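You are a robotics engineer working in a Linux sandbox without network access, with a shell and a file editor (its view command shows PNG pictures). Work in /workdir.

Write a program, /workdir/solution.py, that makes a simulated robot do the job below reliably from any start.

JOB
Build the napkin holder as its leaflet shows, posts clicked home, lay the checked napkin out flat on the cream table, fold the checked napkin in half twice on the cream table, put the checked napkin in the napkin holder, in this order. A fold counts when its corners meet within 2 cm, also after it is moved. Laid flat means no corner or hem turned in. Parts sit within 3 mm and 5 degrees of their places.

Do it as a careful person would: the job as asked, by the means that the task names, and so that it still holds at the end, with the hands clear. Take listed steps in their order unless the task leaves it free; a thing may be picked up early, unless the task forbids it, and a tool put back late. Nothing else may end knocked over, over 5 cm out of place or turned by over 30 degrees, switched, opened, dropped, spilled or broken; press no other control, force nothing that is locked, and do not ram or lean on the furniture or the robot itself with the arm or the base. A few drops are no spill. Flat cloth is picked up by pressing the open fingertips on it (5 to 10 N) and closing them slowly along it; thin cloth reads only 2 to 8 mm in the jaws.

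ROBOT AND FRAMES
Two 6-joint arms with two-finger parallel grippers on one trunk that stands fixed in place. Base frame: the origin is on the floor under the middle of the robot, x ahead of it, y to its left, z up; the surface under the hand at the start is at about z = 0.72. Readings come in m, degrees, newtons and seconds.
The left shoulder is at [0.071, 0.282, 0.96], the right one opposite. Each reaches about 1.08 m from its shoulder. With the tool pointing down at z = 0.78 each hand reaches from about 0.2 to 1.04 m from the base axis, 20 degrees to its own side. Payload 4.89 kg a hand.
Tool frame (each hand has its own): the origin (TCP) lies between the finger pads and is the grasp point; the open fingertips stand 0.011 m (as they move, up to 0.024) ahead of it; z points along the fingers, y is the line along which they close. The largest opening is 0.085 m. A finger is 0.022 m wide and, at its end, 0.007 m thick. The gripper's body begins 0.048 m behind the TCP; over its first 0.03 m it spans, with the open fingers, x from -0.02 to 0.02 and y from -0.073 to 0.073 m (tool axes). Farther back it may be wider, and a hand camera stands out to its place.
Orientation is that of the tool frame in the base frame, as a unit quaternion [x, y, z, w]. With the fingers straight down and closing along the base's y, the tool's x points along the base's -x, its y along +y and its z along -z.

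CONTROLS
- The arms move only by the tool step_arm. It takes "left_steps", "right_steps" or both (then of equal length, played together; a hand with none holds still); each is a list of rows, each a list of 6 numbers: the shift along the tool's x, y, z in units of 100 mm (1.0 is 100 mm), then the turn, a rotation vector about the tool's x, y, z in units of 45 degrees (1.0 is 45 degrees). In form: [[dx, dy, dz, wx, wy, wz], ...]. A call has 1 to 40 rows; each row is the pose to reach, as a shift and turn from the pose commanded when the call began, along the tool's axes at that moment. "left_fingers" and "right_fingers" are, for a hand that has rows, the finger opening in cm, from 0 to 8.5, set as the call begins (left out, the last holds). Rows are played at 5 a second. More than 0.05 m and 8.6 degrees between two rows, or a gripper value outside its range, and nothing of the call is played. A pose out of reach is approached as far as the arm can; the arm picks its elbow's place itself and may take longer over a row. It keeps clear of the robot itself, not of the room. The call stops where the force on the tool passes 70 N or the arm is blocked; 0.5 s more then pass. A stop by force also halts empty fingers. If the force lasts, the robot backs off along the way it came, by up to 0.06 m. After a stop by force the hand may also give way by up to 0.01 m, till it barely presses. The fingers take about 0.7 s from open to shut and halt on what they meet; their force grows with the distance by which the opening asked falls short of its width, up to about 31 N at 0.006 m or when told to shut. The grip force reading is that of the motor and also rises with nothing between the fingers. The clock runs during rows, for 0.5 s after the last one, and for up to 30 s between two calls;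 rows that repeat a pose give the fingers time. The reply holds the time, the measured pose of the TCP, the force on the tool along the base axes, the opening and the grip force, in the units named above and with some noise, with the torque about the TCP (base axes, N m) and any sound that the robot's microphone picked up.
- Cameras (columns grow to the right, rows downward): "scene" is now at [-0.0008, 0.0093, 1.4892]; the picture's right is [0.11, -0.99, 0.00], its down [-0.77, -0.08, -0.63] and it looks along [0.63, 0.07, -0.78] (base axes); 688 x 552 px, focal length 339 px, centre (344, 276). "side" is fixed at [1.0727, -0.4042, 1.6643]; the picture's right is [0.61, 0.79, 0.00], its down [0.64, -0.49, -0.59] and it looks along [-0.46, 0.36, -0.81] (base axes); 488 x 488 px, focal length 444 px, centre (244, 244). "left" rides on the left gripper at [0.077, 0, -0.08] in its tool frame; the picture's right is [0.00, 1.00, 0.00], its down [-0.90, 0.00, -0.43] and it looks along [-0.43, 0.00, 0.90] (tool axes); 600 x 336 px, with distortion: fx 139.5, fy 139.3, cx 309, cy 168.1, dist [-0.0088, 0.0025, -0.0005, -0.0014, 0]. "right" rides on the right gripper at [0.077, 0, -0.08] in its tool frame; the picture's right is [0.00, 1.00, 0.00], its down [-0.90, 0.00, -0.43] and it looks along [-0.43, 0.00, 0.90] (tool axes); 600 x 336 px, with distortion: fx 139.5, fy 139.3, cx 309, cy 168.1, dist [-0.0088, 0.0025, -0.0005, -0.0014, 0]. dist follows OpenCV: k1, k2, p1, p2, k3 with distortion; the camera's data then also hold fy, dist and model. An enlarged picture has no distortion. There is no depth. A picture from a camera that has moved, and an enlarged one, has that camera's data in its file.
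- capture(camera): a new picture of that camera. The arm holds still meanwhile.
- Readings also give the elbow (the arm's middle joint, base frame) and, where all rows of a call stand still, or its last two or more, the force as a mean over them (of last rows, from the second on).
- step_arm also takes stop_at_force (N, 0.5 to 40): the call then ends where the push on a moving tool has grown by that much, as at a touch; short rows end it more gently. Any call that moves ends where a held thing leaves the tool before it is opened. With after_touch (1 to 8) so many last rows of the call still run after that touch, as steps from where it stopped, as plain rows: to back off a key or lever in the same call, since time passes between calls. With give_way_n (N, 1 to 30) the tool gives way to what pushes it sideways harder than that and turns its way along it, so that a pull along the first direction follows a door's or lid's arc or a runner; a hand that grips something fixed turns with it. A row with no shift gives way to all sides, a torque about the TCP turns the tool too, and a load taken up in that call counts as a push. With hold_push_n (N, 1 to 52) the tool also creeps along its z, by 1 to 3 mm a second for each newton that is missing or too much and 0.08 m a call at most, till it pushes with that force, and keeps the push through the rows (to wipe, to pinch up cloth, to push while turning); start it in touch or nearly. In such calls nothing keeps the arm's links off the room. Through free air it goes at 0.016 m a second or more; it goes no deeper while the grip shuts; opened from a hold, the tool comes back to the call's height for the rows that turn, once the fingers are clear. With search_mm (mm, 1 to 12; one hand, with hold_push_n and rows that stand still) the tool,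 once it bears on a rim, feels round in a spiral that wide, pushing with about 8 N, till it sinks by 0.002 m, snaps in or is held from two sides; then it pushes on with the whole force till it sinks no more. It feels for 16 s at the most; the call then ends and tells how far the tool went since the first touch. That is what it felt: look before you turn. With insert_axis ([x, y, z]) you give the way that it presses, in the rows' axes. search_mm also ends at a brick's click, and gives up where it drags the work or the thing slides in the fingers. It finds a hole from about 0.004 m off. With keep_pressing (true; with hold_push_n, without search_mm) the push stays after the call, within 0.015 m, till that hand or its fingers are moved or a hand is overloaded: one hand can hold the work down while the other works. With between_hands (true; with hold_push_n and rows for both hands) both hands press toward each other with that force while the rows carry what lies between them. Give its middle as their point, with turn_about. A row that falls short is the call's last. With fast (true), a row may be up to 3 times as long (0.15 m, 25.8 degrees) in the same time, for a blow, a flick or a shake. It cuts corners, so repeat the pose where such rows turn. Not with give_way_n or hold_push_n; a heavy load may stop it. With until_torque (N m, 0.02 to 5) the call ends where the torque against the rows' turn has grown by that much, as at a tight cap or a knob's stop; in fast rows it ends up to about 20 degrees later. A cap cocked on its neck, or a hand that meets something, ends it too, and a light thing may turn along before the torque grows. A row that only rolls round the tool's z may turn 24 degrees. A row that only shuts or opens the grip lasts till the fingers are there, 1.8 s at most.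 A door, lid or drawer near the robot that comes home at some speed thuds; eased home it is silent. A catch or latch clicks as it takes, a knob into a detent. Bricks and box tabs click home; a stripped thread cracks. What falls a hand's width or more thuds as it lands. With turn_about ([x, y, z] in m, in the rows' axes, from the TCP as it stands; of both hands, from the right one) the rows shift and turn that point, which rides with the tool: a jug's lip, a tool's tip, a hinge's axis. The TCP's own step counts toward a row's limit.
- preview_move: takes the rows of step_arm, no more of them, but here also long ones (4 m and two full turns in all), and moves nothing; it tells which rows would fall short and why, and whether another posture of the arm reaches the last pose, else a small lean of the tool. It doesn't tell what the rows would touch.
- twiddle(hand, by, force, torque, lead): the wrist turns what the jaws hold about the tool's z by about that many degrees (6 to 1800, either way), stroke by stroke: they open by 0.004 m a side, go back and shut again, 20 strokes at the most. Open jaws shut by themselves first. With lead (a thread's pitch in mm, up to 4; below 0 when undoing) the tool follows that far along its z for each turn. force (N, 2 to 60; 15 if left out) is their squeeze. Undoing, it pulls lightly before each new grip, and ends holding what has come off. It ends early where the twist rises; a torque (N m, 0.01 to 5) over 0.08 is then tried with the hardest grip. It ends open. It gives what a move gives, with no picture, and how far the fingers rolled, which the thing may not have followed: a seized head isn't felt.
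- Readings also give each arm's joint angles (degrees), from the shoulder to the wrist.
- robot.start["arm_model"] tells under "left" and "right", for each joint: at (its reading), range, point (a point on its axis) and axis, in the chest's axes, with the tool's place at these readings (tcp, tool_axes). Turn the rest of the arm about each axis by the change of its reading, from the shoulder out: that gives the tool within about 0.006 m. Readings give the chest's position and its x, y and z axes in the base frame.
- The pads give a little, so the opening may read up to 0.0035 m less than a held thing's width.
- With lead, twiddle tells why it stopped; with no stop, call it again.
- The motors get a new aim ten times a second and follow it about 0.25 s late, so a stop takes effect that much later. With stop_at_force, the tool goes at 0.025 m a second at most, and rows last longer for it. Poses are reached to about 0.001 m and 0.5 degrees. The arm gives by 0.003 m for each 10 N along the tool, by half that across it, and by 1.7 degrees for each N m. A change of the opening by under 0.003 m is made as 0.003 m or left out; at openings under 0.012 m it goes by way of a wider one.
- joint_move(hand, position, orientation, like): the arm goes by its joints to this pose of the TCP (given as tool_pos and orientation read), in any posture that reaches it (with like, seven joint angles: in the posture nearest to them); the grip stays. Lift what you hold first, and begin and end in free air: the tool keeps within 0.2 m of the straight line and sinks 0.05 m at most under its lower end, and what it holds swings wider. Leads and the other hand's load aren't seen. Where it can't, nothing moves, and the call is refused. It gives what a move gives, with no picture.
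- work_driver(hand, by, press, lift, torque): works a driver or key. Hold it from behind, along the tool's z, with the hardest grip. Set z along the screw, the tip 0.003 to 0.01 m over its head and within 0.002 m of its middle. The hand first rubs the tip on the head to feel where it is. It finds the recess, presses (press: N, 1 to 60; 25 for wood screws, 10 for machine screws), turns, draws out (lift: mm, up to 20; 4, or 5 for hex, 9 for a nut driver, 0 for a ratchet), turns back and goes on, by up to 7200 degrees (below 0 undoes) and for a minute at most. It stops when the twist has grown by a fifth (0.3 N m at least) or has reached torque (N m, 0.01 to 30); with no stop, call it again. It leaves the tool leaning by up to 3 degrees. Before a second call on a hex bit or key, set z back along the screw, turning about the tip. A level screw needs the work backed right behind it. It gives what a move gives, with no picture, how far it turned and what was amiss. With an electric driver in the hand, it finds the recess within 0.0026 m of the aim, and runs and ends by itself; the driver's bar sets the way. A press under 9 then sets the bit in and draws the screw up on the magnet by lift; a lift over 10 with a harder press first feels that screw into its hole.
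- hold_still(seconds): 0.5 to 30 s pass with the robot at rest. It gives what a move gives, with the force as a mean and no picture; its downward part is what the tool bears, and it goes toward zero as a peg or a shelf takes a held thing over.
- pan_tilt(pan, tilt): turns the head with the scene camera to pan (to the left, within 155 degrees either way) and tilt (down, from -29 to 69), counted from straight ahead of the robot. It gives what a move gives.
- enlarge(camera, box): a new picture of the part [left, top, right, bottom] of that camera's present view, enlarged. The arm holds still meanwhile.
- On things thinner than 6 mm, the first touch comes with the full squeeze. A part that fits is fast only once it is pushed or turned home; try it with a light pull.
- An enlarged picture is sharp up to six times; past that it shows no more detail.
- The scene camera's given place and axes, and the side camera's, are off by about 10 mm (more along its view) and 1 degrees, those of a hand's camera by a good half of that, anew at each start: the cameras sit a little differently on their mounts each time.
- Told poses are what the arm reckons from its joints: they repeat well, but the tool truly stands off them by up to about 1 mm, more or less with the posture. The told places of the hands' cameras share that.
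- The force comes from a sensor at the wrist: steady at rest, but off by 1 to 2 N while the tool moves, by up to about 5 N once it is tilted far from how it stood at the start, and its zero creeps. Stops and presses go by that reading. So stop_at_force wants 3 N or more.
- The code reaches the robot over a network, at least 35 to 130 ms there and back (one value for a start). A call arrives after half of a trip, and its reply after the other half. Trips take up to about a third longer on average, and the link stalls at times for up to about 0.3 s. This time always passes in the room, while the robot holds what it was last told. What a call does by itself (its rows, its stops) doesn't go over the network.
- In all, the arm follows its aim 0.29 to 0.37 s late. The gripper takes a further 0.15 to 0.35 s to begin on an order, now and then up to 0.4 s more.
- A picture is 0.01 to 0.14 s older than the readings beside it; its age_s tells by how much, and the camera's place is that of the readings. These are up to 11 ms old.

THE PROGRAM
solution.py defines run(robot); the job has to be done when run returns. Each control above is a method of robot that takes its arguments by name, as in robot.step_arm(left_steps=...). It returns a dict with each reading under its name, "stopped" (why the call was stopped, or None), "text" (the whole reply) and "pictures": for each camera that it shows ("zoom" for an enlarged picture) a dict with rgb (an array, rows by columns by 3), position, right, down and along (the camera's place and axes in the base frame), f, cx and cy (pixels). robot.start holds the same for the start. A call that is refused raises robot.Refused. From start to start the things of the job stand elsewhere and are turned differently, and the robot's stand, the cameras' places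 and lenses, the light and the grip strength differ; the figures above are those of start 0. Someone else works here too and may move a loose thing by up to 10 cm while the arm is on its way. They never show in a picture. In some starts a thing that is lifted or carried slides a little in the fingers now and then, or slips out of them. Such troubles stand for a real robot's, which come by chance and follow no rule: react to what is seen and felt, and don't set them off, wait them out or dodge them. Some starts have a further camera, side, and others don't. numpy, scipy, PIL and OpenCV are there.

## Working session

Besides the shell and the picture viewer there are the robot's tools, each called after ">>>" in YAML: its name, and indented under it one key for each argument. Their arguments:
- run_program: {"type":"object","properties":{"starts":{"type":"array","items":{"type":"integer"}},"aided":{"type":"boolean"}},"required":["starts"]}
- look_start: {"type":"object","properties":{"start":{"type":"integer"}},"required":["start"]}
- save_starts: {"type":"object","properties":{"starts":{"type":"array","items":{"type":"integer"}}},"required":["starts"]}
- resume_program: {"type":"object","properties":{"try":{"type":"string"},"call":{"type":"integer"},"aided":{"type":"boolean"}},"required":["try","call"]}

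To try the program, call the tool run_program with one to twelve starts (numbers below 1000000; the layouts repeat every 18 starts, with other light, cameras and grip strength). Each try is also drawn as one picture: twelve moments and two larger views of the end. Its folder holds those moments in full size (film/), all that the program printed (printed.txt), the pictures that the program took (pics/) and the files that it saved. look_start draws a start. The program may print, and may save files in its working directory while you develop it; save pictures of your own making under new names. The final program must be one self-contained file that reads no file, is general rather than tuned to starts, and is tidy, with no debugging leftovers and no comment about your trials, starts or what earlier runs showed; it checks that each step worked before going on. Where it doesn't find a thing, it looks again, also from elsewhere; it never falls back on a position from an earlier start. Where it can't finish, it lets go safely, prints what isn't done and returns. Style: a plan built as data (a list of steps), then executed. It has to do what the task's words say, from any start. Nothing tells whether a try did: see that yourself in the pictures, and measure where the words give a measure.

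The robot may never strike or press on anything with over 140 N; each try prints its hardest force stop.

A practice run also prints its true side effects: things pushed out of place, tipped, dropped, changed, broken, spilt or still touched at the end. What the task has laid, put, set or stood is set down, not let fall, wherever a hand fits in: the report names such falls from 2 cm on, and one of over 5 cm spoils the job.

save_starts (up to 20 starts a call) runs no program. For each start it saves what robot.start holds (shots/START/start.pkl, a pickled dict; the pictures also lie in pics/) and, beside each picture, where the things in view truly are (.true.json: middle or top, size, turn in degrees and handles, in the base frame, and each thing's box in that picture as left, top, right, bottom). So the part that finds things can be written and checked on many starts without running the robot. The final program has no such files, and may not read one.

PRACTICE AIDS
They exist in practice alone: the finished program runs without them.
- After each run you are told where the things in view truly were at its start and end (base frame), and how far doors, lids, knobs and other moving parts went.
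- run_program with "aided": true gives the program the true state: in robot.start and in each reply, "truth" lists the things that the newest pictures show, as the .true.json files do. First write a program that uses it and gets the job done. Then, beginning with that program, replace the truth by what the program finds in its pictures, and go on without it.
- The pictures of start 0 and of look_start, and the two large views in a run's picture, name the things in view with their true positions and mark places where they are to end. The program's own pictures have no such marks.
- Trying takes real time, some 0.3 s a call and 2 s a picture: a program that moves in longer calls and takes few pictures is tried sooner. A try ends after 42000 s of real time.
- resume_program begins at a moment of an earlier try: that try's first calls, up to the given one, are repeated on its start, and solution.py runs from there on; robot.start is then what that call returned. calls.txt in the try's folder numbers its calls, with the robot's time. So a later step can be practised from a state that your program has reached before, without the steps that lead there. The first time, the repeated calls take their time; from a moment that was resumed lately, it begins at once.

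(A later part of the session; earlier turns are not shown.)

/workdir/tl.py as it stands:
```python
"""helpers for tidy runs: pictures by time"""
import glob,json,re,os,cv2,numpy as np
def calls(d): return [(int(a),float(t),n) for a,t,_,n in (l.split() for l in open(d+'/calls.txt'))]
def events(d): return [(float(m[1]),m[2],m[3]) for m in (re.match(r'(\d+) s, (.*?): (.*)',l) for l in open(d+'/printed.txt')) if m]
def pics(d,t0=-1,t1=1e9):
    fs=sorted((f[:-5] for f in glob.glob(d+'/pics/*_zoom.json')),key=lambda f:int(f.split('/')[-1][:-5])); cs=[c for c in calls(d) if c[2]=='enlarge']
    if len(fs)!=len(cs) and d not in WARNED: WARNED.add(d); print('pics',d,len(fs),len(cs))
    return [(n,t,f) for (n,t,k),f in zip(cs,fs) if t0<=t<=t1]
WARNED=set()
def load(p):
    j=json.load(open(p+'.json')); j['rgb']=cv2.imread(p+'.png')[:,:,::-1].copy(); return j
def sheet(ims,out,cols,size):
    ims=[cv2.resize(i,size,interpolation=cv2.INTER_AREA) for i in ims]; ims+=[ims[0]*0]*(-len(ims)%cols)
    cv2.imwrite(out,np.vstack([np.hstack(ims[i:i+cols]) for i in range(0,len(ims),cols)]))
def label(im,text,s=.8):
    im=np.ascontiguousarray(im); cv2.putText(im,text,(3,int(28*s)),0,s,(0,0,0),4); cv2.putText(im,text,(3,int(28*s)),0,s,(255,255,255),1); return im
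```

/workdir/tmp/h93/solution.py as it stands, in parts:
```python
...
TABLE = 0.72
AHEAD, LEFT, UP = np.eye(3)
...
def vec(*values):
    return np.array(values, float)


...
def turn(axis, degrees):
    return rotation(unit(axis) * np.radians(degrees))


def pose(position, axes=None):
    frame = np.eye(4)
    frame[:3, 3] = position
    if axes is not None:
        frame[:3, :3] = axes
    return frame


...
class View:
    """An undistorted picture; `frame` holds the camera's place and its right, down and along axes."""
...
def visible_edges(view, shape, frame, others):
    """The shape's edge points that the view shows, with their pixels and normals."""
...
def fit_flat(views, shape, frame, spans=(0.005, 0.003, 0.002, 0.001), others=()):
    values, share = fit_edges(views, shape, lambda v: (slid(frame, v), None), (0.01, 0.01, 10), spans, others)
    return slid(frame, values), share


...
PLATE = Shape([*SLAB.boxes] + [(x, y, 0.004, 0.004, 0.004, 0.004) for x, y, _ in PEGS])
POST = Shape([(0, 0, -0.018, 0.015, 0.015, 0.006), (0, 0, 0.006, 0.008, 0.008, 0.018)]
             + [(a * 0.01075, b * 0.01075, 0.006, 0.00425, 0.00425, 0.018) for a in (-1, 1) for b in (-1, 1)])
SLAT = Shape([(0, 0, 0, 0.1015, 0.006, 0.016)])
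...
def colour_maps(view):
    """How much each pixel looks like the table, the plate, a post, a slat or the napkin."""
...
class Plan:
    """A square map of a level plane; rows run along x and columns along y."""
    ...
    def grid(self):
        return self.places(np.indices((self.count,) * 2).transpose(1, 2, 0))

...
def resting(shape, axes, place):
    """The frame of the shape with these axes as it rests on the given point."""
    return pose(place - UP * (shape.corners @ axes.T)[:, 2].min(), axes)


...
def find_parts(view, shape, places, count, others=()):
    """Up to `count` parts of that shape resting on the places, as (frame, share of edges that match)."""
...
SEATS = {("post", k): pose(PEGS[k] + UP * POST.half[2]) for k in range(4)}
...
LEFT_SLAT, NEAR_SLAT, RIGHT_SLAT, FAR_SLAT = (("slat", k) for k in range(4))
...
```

View /workdir/tmp/s3.png

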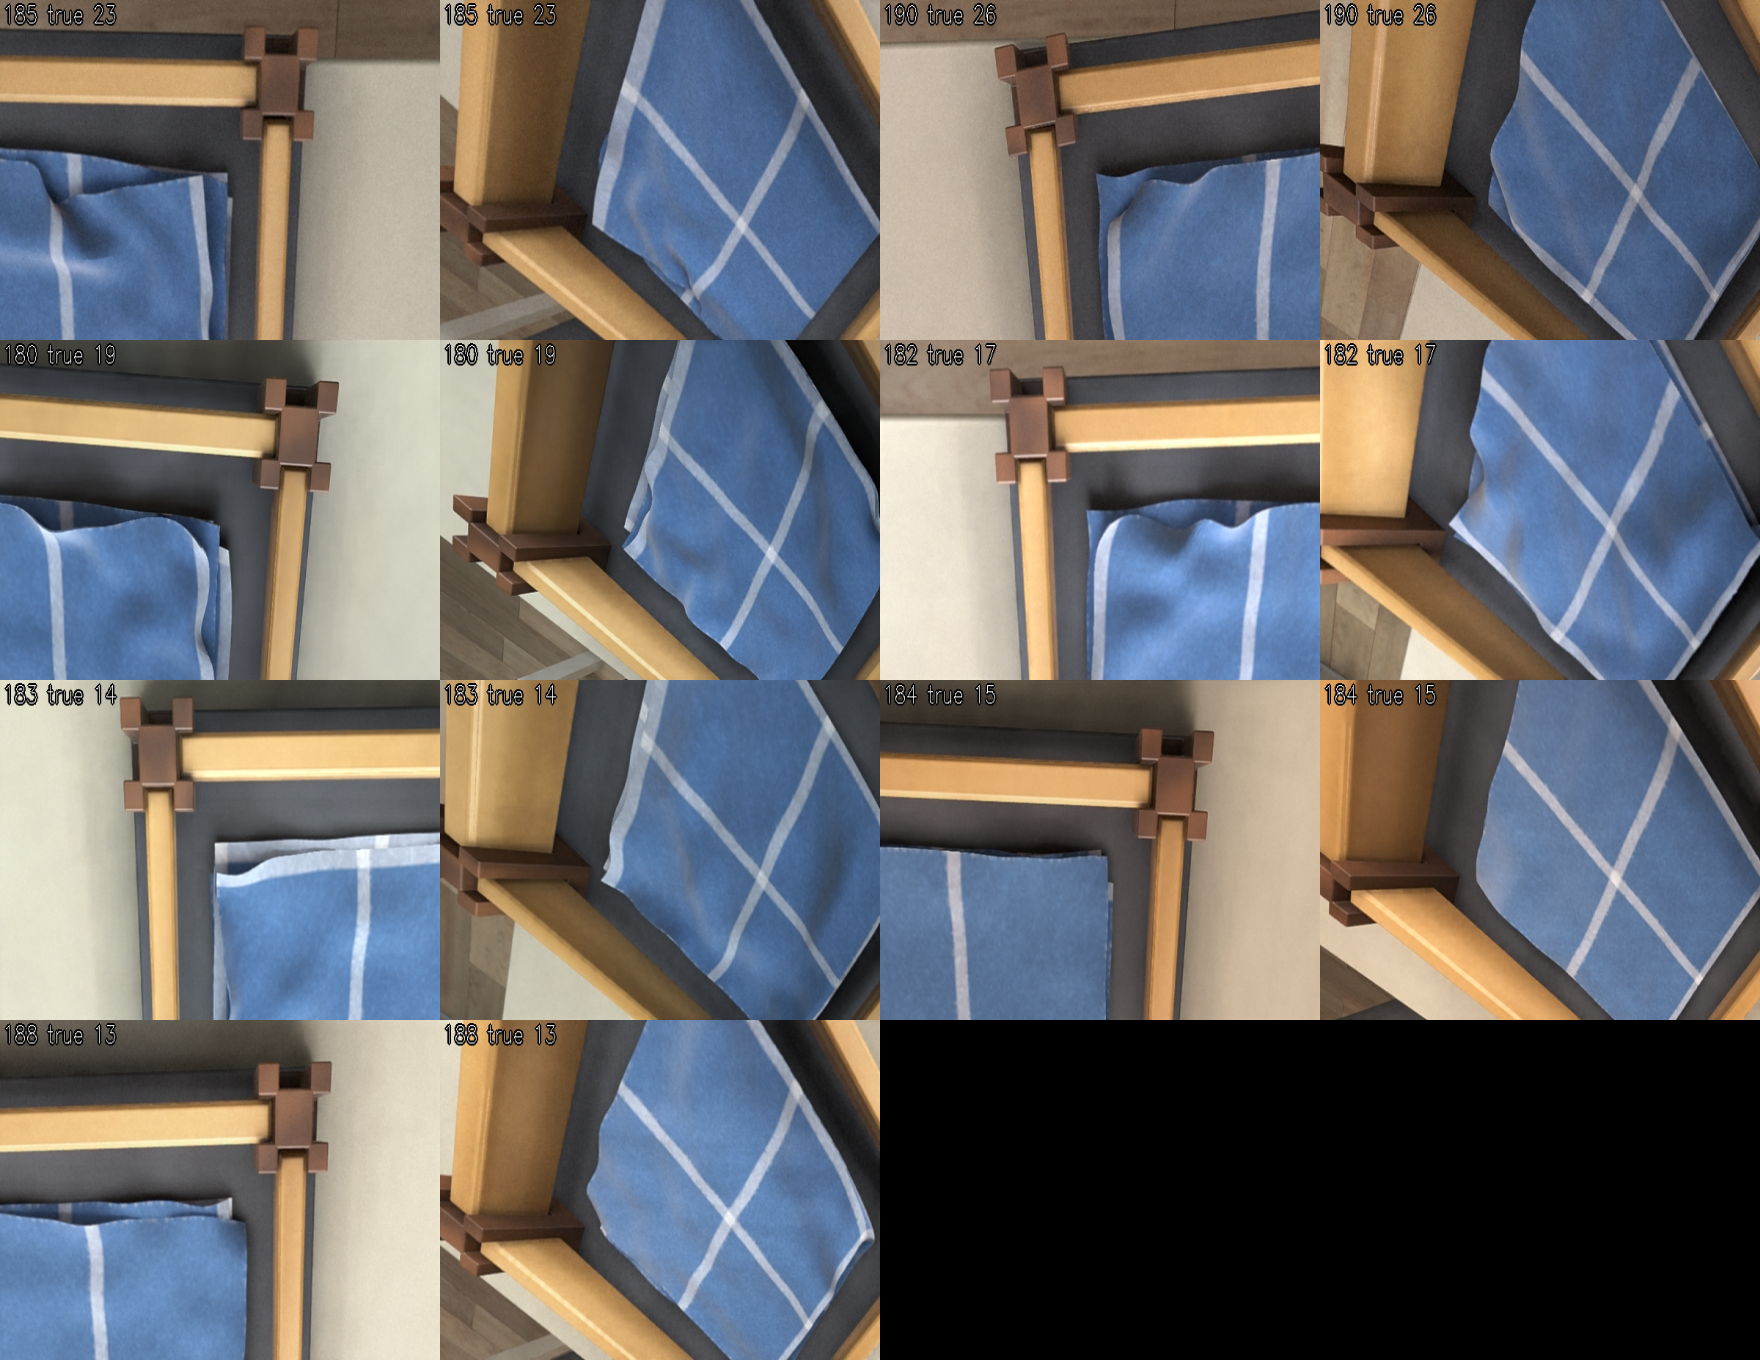

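View /workdir/tmp/s4.png

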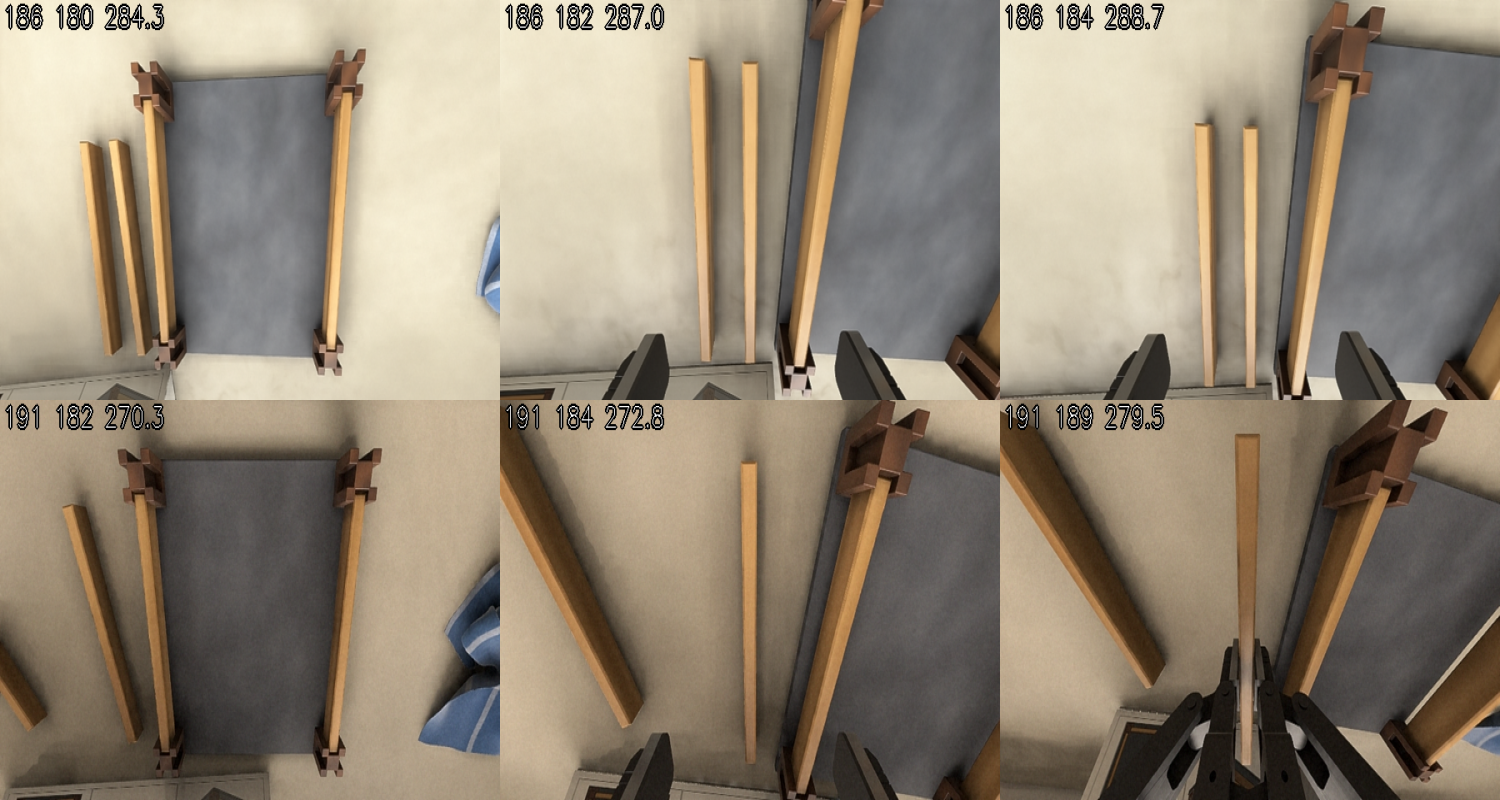

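```bash
cd /workdir && export OMP_NUM_THREADS=1 OPENBLAS_NUM_THREADS=1; python3 - <<'E'
import glob,re,collections
c=collections.Counter()
for f in sorted(glob.glob('runs/*/log.txt')):
    if int(f[5:8])<58: continue
    seq=[]
    for l in open(f):
        if '>>' not in l: continue
        m=re.search(r'>> feel (True|False)',l)
        if m: seq.append(m[1][0])
        m=re.search(r'>> down \[(.*)\]',l)
        if m:
            z=float(m[1].split()[2]); c[(''.join(seq[-2:]),z<6)]+=1
            if seq[-2:]!=['T','T']: print(f,seq,m[1])
            seq=[]
print(sorted(c.items()))
E
cat tmp/hc93?.log; sed -n '/^def colour_maps/,/^def find_plate/p' src/find.py; sed -n '/^def find_parts/,/^def /p' src/find.py; grep -n "^def \|^[A-Z_]* = " src/find.py; timeout 60 python3 tmp/hc93.py 186
```

```text
runs/058_start45/log.txt ['F', 'T']  2.6562  0.1697 -0.3015
runs/058_start46/log.txt ['F', 'T'] 2.3282 1.0119 0.087 
runs/059_start70/log.txt ['F', 'T']  2.0411 -0.028   0.0992
runs/060_start82/log.txt ['F', 'T'] 2.1281 0.7143 0.1089
runs/061_start85/log.txt ['F', 'T']  2.4956 -0.0336  1.7231
runs/061_start87/log.txt ['F', 'T']  2.7534  0.0804 18.0974
runs/061_start88/log.txt ['F', 'T']  2.0783 -1.5542 -0.2199
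runs/061_start90/log.txt ['F', 'T'] 2.2168 0.5267 4.57  
runs/062_start85/log.txt ['F', 'T'] 2.7151 0.2876 0.0387
runs/062_start91/log.txt ['F', 'T']  1.8027  0.2554 -0.2661
runs/063_start98/log.txt ['F', 'T']  1.6227 -0.0263  2.495 
runs/064_start113/log.txt ['F', 'F']  2.4381 -4.8105  5.7759
runs/064_start116/log.txt ['F', 'T'] 2.934  0.4086 0.0873
runs/065_start127/log.txt ['F', 'T']  2.6707 -2.2661 12.5301
runs/076_start133/log.txt ['F', 'T']  2.1608 -0.4287 -0.3135
runs/076_start139/log.txt ['F', 'T']  2.5809  0.0762 -0.0574
runs/076_start143/log.txt ['F', 'T']  1.7787  0.1435 -0.7076
runs/077_start145/log.txt ['F', 'F']  4.5083 -4.8788 27.8411
runs/091_start156/log.txt ['F', 'T']  2.1617  0.0767 -0.1308
runs/091_start157/log.txt ['F', 'T']  2.6815 -1.3802 -0.0168
[(('FF', False), 1), (('FF', True), 1), (('FT', False), 2), (('FT', True), 16), (('TT', False), 8), (('TT', True), 495)]
runs/093_start185 left 4 0.95 [-4.   4.8  7.1]
runs/093_start185 right 4 0.92 [ 2.8 -3.3  0.6]
runs/093_start180 left 4 0.93 [-1.7 -1.7  9.5]
runs/093_start180 right 4 0.95 [-6.4 -1.3 -7.2]
runs/093_start182 left 4 0.88 [-3.9  3.1  9.1]
runs/093_start182 right 4 0.93 [ 1.6 -4.7  5.1]
runs/093_start188 left 4 0.96 [-2.8  0.7 -0.1]
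runs/093_start188 right 4 0.9 [ 4.1 -1.3 -5.3]
runs/093_start190 left 4 0.92 [-0.6  1.5  6.9]
runs/093_start190 right 4 0.91 [-3.1 -0.7 -6.6]
runs/093_start183 left 4 0.94 [-6.3  3.8  3.5]
runs/093_start183 right 4 0.9 [-6.4  2.5 -0.7]
runs/093_start184 left 4 0.97 [ -2.7  -3.4 -13.6]
runs/093_start184 right 4 0.93 [-3.  -3.   1.7]
def colour_maps(view):
    """How much each pixel looks like the table, the plate, a post, a slat or the napkin."""
    red, green, blue = (cv2.GaussianBlur(colour, (0, 0), 0.8) for colour in untinted(view))
    warm, pink = red - blue, red + blue - 2 * green
    light = green - np.percentile(green, 90)
    return {"table": ramp(abs(warm), 0.11, 0.06) * ramp(abs(pink), 0.08, 0.04) * ramp(light, -0.9, -0.6),
            PLATE: ramp(warm, -0.07, -0.13) * ramp(warm, -0.4, -0.3) * ramp(pink, -0.04, 0),
            POST: ramp(pink, 0.02, 0.07) * ramp(pink, 0.42, 0.32) * ramp(warm, -0.13, -0.03),
            SLAT: ramp(warm, 0.15, 0.28) * ramp(pink, 0.06, 0.01),
            "napkin": ramp(warm, -0.28, -0.38)}


class Plan:
    """A square map of a level plane; rows run along x and columns along y."""

    def __init__(self, middle, half, cell, z=TABLE):
        self.cell, self.count = cell, int(2 * half / cell)
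        self.origin = vec(middle[0] - half, middle[1] - half, z)

    def places(self, cells):
        return self.origin + np.insert(np.asarray(cells, float), 2, 0, axis=-1) * self.cell

    def cells(self, places):
        return (np.asarray(places) - self.origin)[..., :2] / self.cell

    def grid(self):
        return self.places(np.indices((self.count,) * 2).transpose(1, 2, 0))

    def draw(self, view, image):
        return view.sample(view.project(self.grid()), image)

    def outline(self, mask, smoothing):
        """The places in turn round the mask's largest patch."""
        contours, _ = cv2.findContours(mask.astype(np.uint8), cv2.RETR_EXTERNAL, cv2.CHAIN_APPROX_NONE)
        return ndimage.gaussian_filter1d(self.places(max(contours, key=len)[:, 0, ::-1]), smoothing, axis=0, mode="wrap")


def lookup(view, mask, points, unseen):
    pixels = np.rint(view.project(points)).astype(int)
    shown = ((pixels >= 0) & (pixels < mask.shape[::-1])).all(-1)
    return np.where(shown, mask[pixels[..., 1] * shown, pixels[..., 0] * shown], unseen)


def resting(shape, axes, place):
    """The frame of the shape with these axes as it rests on the given point."""
    return pose(place - UP * (shape.corners @ axes.T)[:, 2].min(), axes)


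def match_outline(view, mask, shape, axes, places, yaws, backdrop=None):
    """The resting frame, over the places and yaws, whose outline best fits the mask, and its score."""
    half = np.abs(axes) @ shape.half
    spots = [np.linspace(-h + 0.002, h - 0.002, 2 if h < 0.01 else 3 if h < 0.05 else 7) for h in half[:2]]
    inner = np.array(list(itertools.product(*spots, (0.003, 2 * half[2] - 0.003))))
    gap = 0.004 + min(half[:2]) / 6
    rim = np.array([(x, side * (half[1] + gap), 0) for x in spots[0][::2] for side in (-1, 1)]
                   + [(side * (half[0] + gap), y, 0) for y in spots[1] for side in (-1, 1)])
    best = (-1.0, None)
    for yaw in yaws if len(places) else ():
        spin = turn(UP, yaw)
        around = places[:, None] + rim @ spin.T
        outer = np.minimum(lookup(view, mask, around, 0.3), lookup(view, mask, around + UP * 2 * half[2], 0.3))
        if backdrop is not None:
            outer = np.maximum(outer, 1 - lookup(view, backdrop, around, 0.3))
        scores = lookup(view, mask, places[:, None] + inner @ spin.T, 0.4).mean(1) - 0.6 * outer.mean(1)
        if scores.max() > best[0]:
            best = (float(scores.max()), resting(shape, spin @ axes, places[scores.argmax()]))
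    return best


def find_plate(view):
def find_parts(view, shape, places, count, others=()):
    """Up to `count` parts of that shape resting on the places, as (frame, share of edges that match)."""
    mask, found = colour_maps(view)[shape], []

    def erase(thing, frame):
        outline = cv2.convexHull(view.project(apply(frame, thing.corners)).clip(-1e4, 1e4).astype(np.int32))
        cv2.fillConvexPoly(mask, outline, 0.15)

    for thing, frame in others:
        if thing is shape:
            erase(thing, frame)
    for _ in range(count + 2):
        places = places[lookup(view, mask, places + UP * 0.01, 0) > 0.4]
        fits = []
        for axes, yaws in RESTS[shape]:
            score, frame = match_outline(view, mask, shape, axes, places, yaws)
            for guess in ([frame, frame @ END_FOR_END] if shape is POST else [frame]) if score > 0.4 else ():
                fitted, share = fit_flat([view], shape, guess, others=others)
                fits.append((share + 0.5 * score, share, fitted))
        if not fits or len(found) == count:
            break
        _, share, frame = max(fits, key=lambda fit: fit[0])
        erase(shape, frame)
        if share > 0.3:
            found.append((frame, share))
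    return found
5:def ramp(values, zero, one):
9:def tint_kept(logs):
14:def table_white(view, place):
21:def untinted(view):
26:def colour_maps(view):
63:def lookup(view, mask, points, unseen):
69:def resting(shape, axes, place):
74:def match_outline(view, mask, shape, axes, places, yaws, backdrop=None):
95:def find_plate(view):
111:def find_table(view, holder):
125:def inside(outline, points):
133:RESTS = {POST: [(LYING, range(yaw, yaw + 45, 9)) for yaw in (0, 45, 90, 135)] + [(np.eye(3), range(0, 90, 9))],
135:END_FOR_END = pose(vec(0, 0, 0), turn((1, 0, 0), 180))
138:def find_parts(view, shape, places, count, others=()):
runs/093_start186 left 4 0.95 [  0.7   3.9 -10.3]
runs/093_start186 right 4 0.95 [-0.4  0.1 17.3]
```

```bash
cd /workdir && export OMP_NUM_THREADS=1 OPENBLAS_NUM_THREADS=1; cat > tmp/s5.py <<'E'
import sys,pickle; sys.path[:0]=['tmp/h93','.']
import tl
from solution import *
np.set_printoptions(precision=3,suppress=True,linewidth=150)
d='runs/093_start186'; T=pickle.load(open('tmp/trim186.pk','rb'))
true=resting(SLAT,turn(UP,4),vec(.662,-.269,TABLE)); o=resting(SLAT,turn(UP,0),vec(.663,-.315,TABLE))
holder=pose(vec(.639,-.105,.732)); others=[(PLATE,holder),(SLAT,o)]+[(POST if s[0]=='post' else SLAT,holder@f) for s,f in SEATS.items() if s not in (NEAR_SLAT,FAR_SLAT)]
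ims=[]
for n,t,p in tl.pics(d,286,290):
    v=View(tl.load(p),*T['right']); m=colour_maps(v)[SLAT]
    pl=Plan(true[:3,3],.03,.002).grid().reshape(-1,3)
    print(n,[(f[:3,3],round(s,3)) for f,s in find_parts(v,SLAT,pl,1,others)])
    for dx in (0,-.005,-.01,-.02,-.03,.01,.03):
        f,s=fit_flat([v],SLAT,true@pose((dx,0,0)),others=others); print(dx,f[:3,3],round(s,3))
    im=v.rgb[:,:,::-1].copy()
    for q in visible_edges(v,SLAT,true,others)[1]: cv2.circle(im,tuple(q.astype(int).tolist()),1,(0,0,255),-1)
    ims+=[im,cv2.cvtColor((m*255).astype(np.uint8),cv2.COLOR_GRAY2BGR)]
tl.sheet(ims,'tmp/s5.png',4,(480,480))
E
python3 tmp/s5.py; ls runs/*/d*_pick.pkl | wc -l; ls runs/*/d*_pick.pkl | cut -c6-8 | uniq -c | tr '\n' ' '; grep -l "hand over" runs/*/log.txt; sed -n 1,60p mock.py
```

```text
182 [(array([ 0.632, -0.27 ,  0.736]), 0.771)]
0 [ 0.662 -0.268  0.736] 0.746
-0.005 [ 0.66  -0.268  0.736] 0.746
-0.01 [ 0.652 -0.269  0.736] 0.672
-0.02 [ 0.643 -0.27   0.736] 0.626
-0.03 [ 0.632 -0.27   0.736] 0.747
0.01 [ 0.672 -0.268  0.736] 0.685
0.03 [ 0.692 -0.267  0.736] 0.584
184 [(array([ 0.632, -0.27 ,  0.736]), 0.621)]
0 [ 0.662 -0.268  0.736] 0.762
-0.005 [ 0.657 -0.269  0.736] 0.716
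-0.01 [ 0.656 -0.269  0.736] 0.69
-0.02 [ 0.642 -0.27   0.736] 0.645
-0.03 [ 0.632 -0.27   0.736] 0.621
0.01 [ 0.672 -0.268  0.736] 0.624
0.03 [ 0.692 -0.267  0.736] 0.595
1500
     30 017      24 018      68 019      58 020      49 021      55 032     104 058     105 059     102 060     116 061     112 062     102 063     124 064     120 065     112 076     115 077     104 091 runs/061_start95/log.txt
runs/064_start118/log.txt
runs/065_start120/log.txt
runs/065_start124/log.txt
runs/065_start129/log.txt
runs/076_start134/log.txt
runs/076_start136/log.txt
runs/076_start138/log.txt
runs/077_start144/log.txt
runs/077_start149/log.txt
"""offline kinematic mock of the cloth stage, for all layouts"""
import sys,os,pickle,time,traceback
sys.path.insert(0,'/workdir'); import lib
os.chdir('/workdir/tmp/mock')
g=lib.load('core','eye','fit','find','outline','bench','build','hands','room','flat','fold','dev','main'); globals().update(g); g['DETAIL']=g['AGAIN']=False
BASES={0:(.67,.046),1:(.79,.045),2:(.84,.045),3:(.69,.045),4:(.59,-.355),5:(.74,-.005),6:(.64,-.105),7:(.44,-.105),8:(.69,-.055),9:(.49,.145),10:(.84,-.305),11:(.84,-.205),13:(.89,.045),14:(.59,-.455),15:(.84,-.055),16:(.54,-.005)}
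class Robot:
    class Refused(Exception): pass
    def __init__(s,n):
        s.start=pickle.load(open(f'/workdir/shots/{n}/start.pkl','rb')); s.base=vec(*BASES[n],TABLE); s.holder=s.base.copy()
        s.T={h:pose(s.start[h+'_tool_pos'],Rotation.from_quat(s.start[h+'_orientation']).as_matrix()) for h in HANDS}; s.o={h:.085 for h in HANDS}; s.t=0
        s.mount={h:np.linalg.inv(s.T[h])@camera_frame(s.start['pictures'][h]) for h in HANDS}
        s.cloth=(s.base+(0,.4,0),20,.17,.13,0); s.bad=[]; s.minapart=1
    def reply(s,**k):
        r=dict(t=s.t,text='',stopped=None,**k)
        for h in HANDS: r.update({h+'_tool_pos':s.T[h][:3,3].copy(),h+'_orientation':Rotation.from_matrix(s.T[h][:3,:3]).as_quat(),h+'_opening':s.o[h],h+'_ft_force':[0,0,0],h+'_gripper_force':0})
        return r
    def step_arm(s,**k):
        T0={h:s.T[h].copy() for h in HANDS}; n=max(len(k.get(h+'_steps',[])) for h in HANDS)
        for i in range(n):
            for h in HANDS:
                if h+'_steps' not in k: continue
                r=np.array(k[h+'_steps'][i]); T=T0[h]@pose(r[:3]/10,rotation(r[3:]*np.pi/4)); d,a=gap_between(s.T[h],T)
                if d>.05 or a>8.6: s.bad.append(('row',h,round(d,3),round(a,1)))
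                s.T[h]=T; m=s.bench.rig.arms[h].margin(T)
                if m<2: s.bad.append((s.stage,h,T[:3,3].round(2).tolist(),round(m)))
                else:
                    b=hand_balls(round(s.o[h],3)).copy(); b[:,:3]=apply(T,b[:,:3]); rr=room_around(b,s.bench.blocks()[1:])
                    if rr<0.001: s.bad.append((s.stage,h,'room',T[:3,3].round(2).tolist(),round(rr,3)))
            if all(s.bench.rig.arms[h].solve(s.T[h]) is not None for h in HANDS):
                a=apart(s.bench,s.T)
                if a<0.0: s.bad.append((s.stage,'apart',round(a,3)))
            if k.get('stop_at_force')==3 and 'left_steps' in k and norm((s.T['left']-s.T['right'])[:3,3])>(.39 if s.cloth[3]<.1 else .26): break
        for h in HANDS:
            if h+'_fingers' in k: s.o[h]=max(k[h+'_fingers']/100,.003 if s.stage in('fold','put_away','after release') else .002)
        s.t+=n/5+.6
        return s.reply()
    def pan_tilt(s,pan,tilt):
        s.head=pose(vec(0,0,1.489),turn(UP,pan)@turn(LEFT,tilt)@np.column_stack([-LEFT,-UP,AHEAD])); return s.reply()
    def capture(s,camera):
        C=s.head; return s.reply(pictures={'scene':dict(rgb=np.zeros((552,688,3),np.uint8),position=C[:3,3],right=C[:3,0],down=C[:3,1],along=C[:3,2],f=339,cx=344,cy=276)})
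    def enlarge(s,camera,box):
        C,f,cx,cy=(s.head,339,344,276) if camera=='scene' else (s.T[camera]@s.mount[camera],139.5,309,168)
        l,t,r,b=box; z=min(600/(r-l),332/(b-t)); f=f*z; cx=300-((l+r)/2-cx)*z; cy=166-((t+b)/2-cy)*z
        u,v=np.meshgrid(np.arange(600)+.5,np.arange(332)+.5); d=np.dstack([(u-cx)/f,(v-cy)/f,np.ones_like(u)])@C[:3,:3].T
        P=C[:3,3]+d*((TABLE-C[2,3])/np.minimum(d[...,2],-1e-3))[...,None]; Q=P-s.base
        im=np.zeros((332,600,3))+(90,60,30); im[(Q[...,0]>-.245)&(Q[...,0]<.435)&(Q[...,1]<.66)]=(220,200,170)
        im[(Q[...,0]>.15)&(Q[...,1]<.05)&(Q[...,1]>-.4)]=(160,160,165); im[(abs(Q[...,1]+.77)<.13)&(abs(Q[...,0])<.1)]=(200,60,50)
        im[np.abs(P-s.bench.holder[:3,3])[...,:2].max(-1)<.127]=(80,75,72)
        c,yaw,a,b,cut=s.cloth; L=(P-c)@turn(UP,yaw); L[...,0]+=L[...,1]*.07*('K' in os.environ and a>.3 and b>.3); m=(abs(L[...,0])<a/2+.003)&(abs(L[...,1])<b/2+.003)&(L[...,0]+L[...,1]<(a+b)/2+.01-cut)
        im[m]=(70,110,170); im[m&((abs(wrap(L[...,0],.083))<.003)|(abs(wrap(L[...,1],.083))<.003))&(np.abs(L[...,:2]).max(-1)<.162)&(np.abs(L[...,:2]).min(-1)<.12)]=(205,200,215)
        return s.reply(pictures={'zoom':dict(rgb=im.astype(np.uint8),position=C[:3,3],right=C[:3,0],down=C[:3,1],along=C[:3,2],f=f,cx=cx,cy=cy)})
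def test(n):
    r=Robot(n); b=r.bench=Bench(r); B=r.base; open('log.txt','w'); said=[]
    g['note']=lambda *a: said.append(' '.join(map(str,a))) if a[0] in('blunt','plan fetch','fold','plan','plan turn','turn','TROUBLE','sweep','crease','no low view','DEBUGFAIL') else None
    if 'D' not in os.environ: g['dbg']=g['dbg_cloth']=lambda *a:None
    b.holder=pose(B+UP*.012-AHEAD*(.09 if B[0]>.78 else 0)); b.fitted={s:(POST if s[0]=='post' else SLAT) for s in SEATS}; b.back=B[0]+.147
    b.table=np.array([B+vec(x,y,0) for x,y in((-.245,-1.2),(.32,-1.2),(.32,.66),(-.245,.66))]); b.napkin=r.cloth[0]
    for e in b.eyes.values(): e.white=np.log(vec(232,212,182))-np.log(vec(232,212,182)).mean()
    g['check_holder']=g['track_holder']=lambda *a:True; g['rise']=lambda *a:.005; ORIG.setdefault('stagger',g['stagger']); g['stagger']=lambda v,tip,out: .005 if tip[2]>.73 else (said.append(f'table stagger {ORIG["stagger"](v,tip,out):.3f}'),.005)[1]; Bench.report=lambda *a:said.append(str(a[1:]))
```

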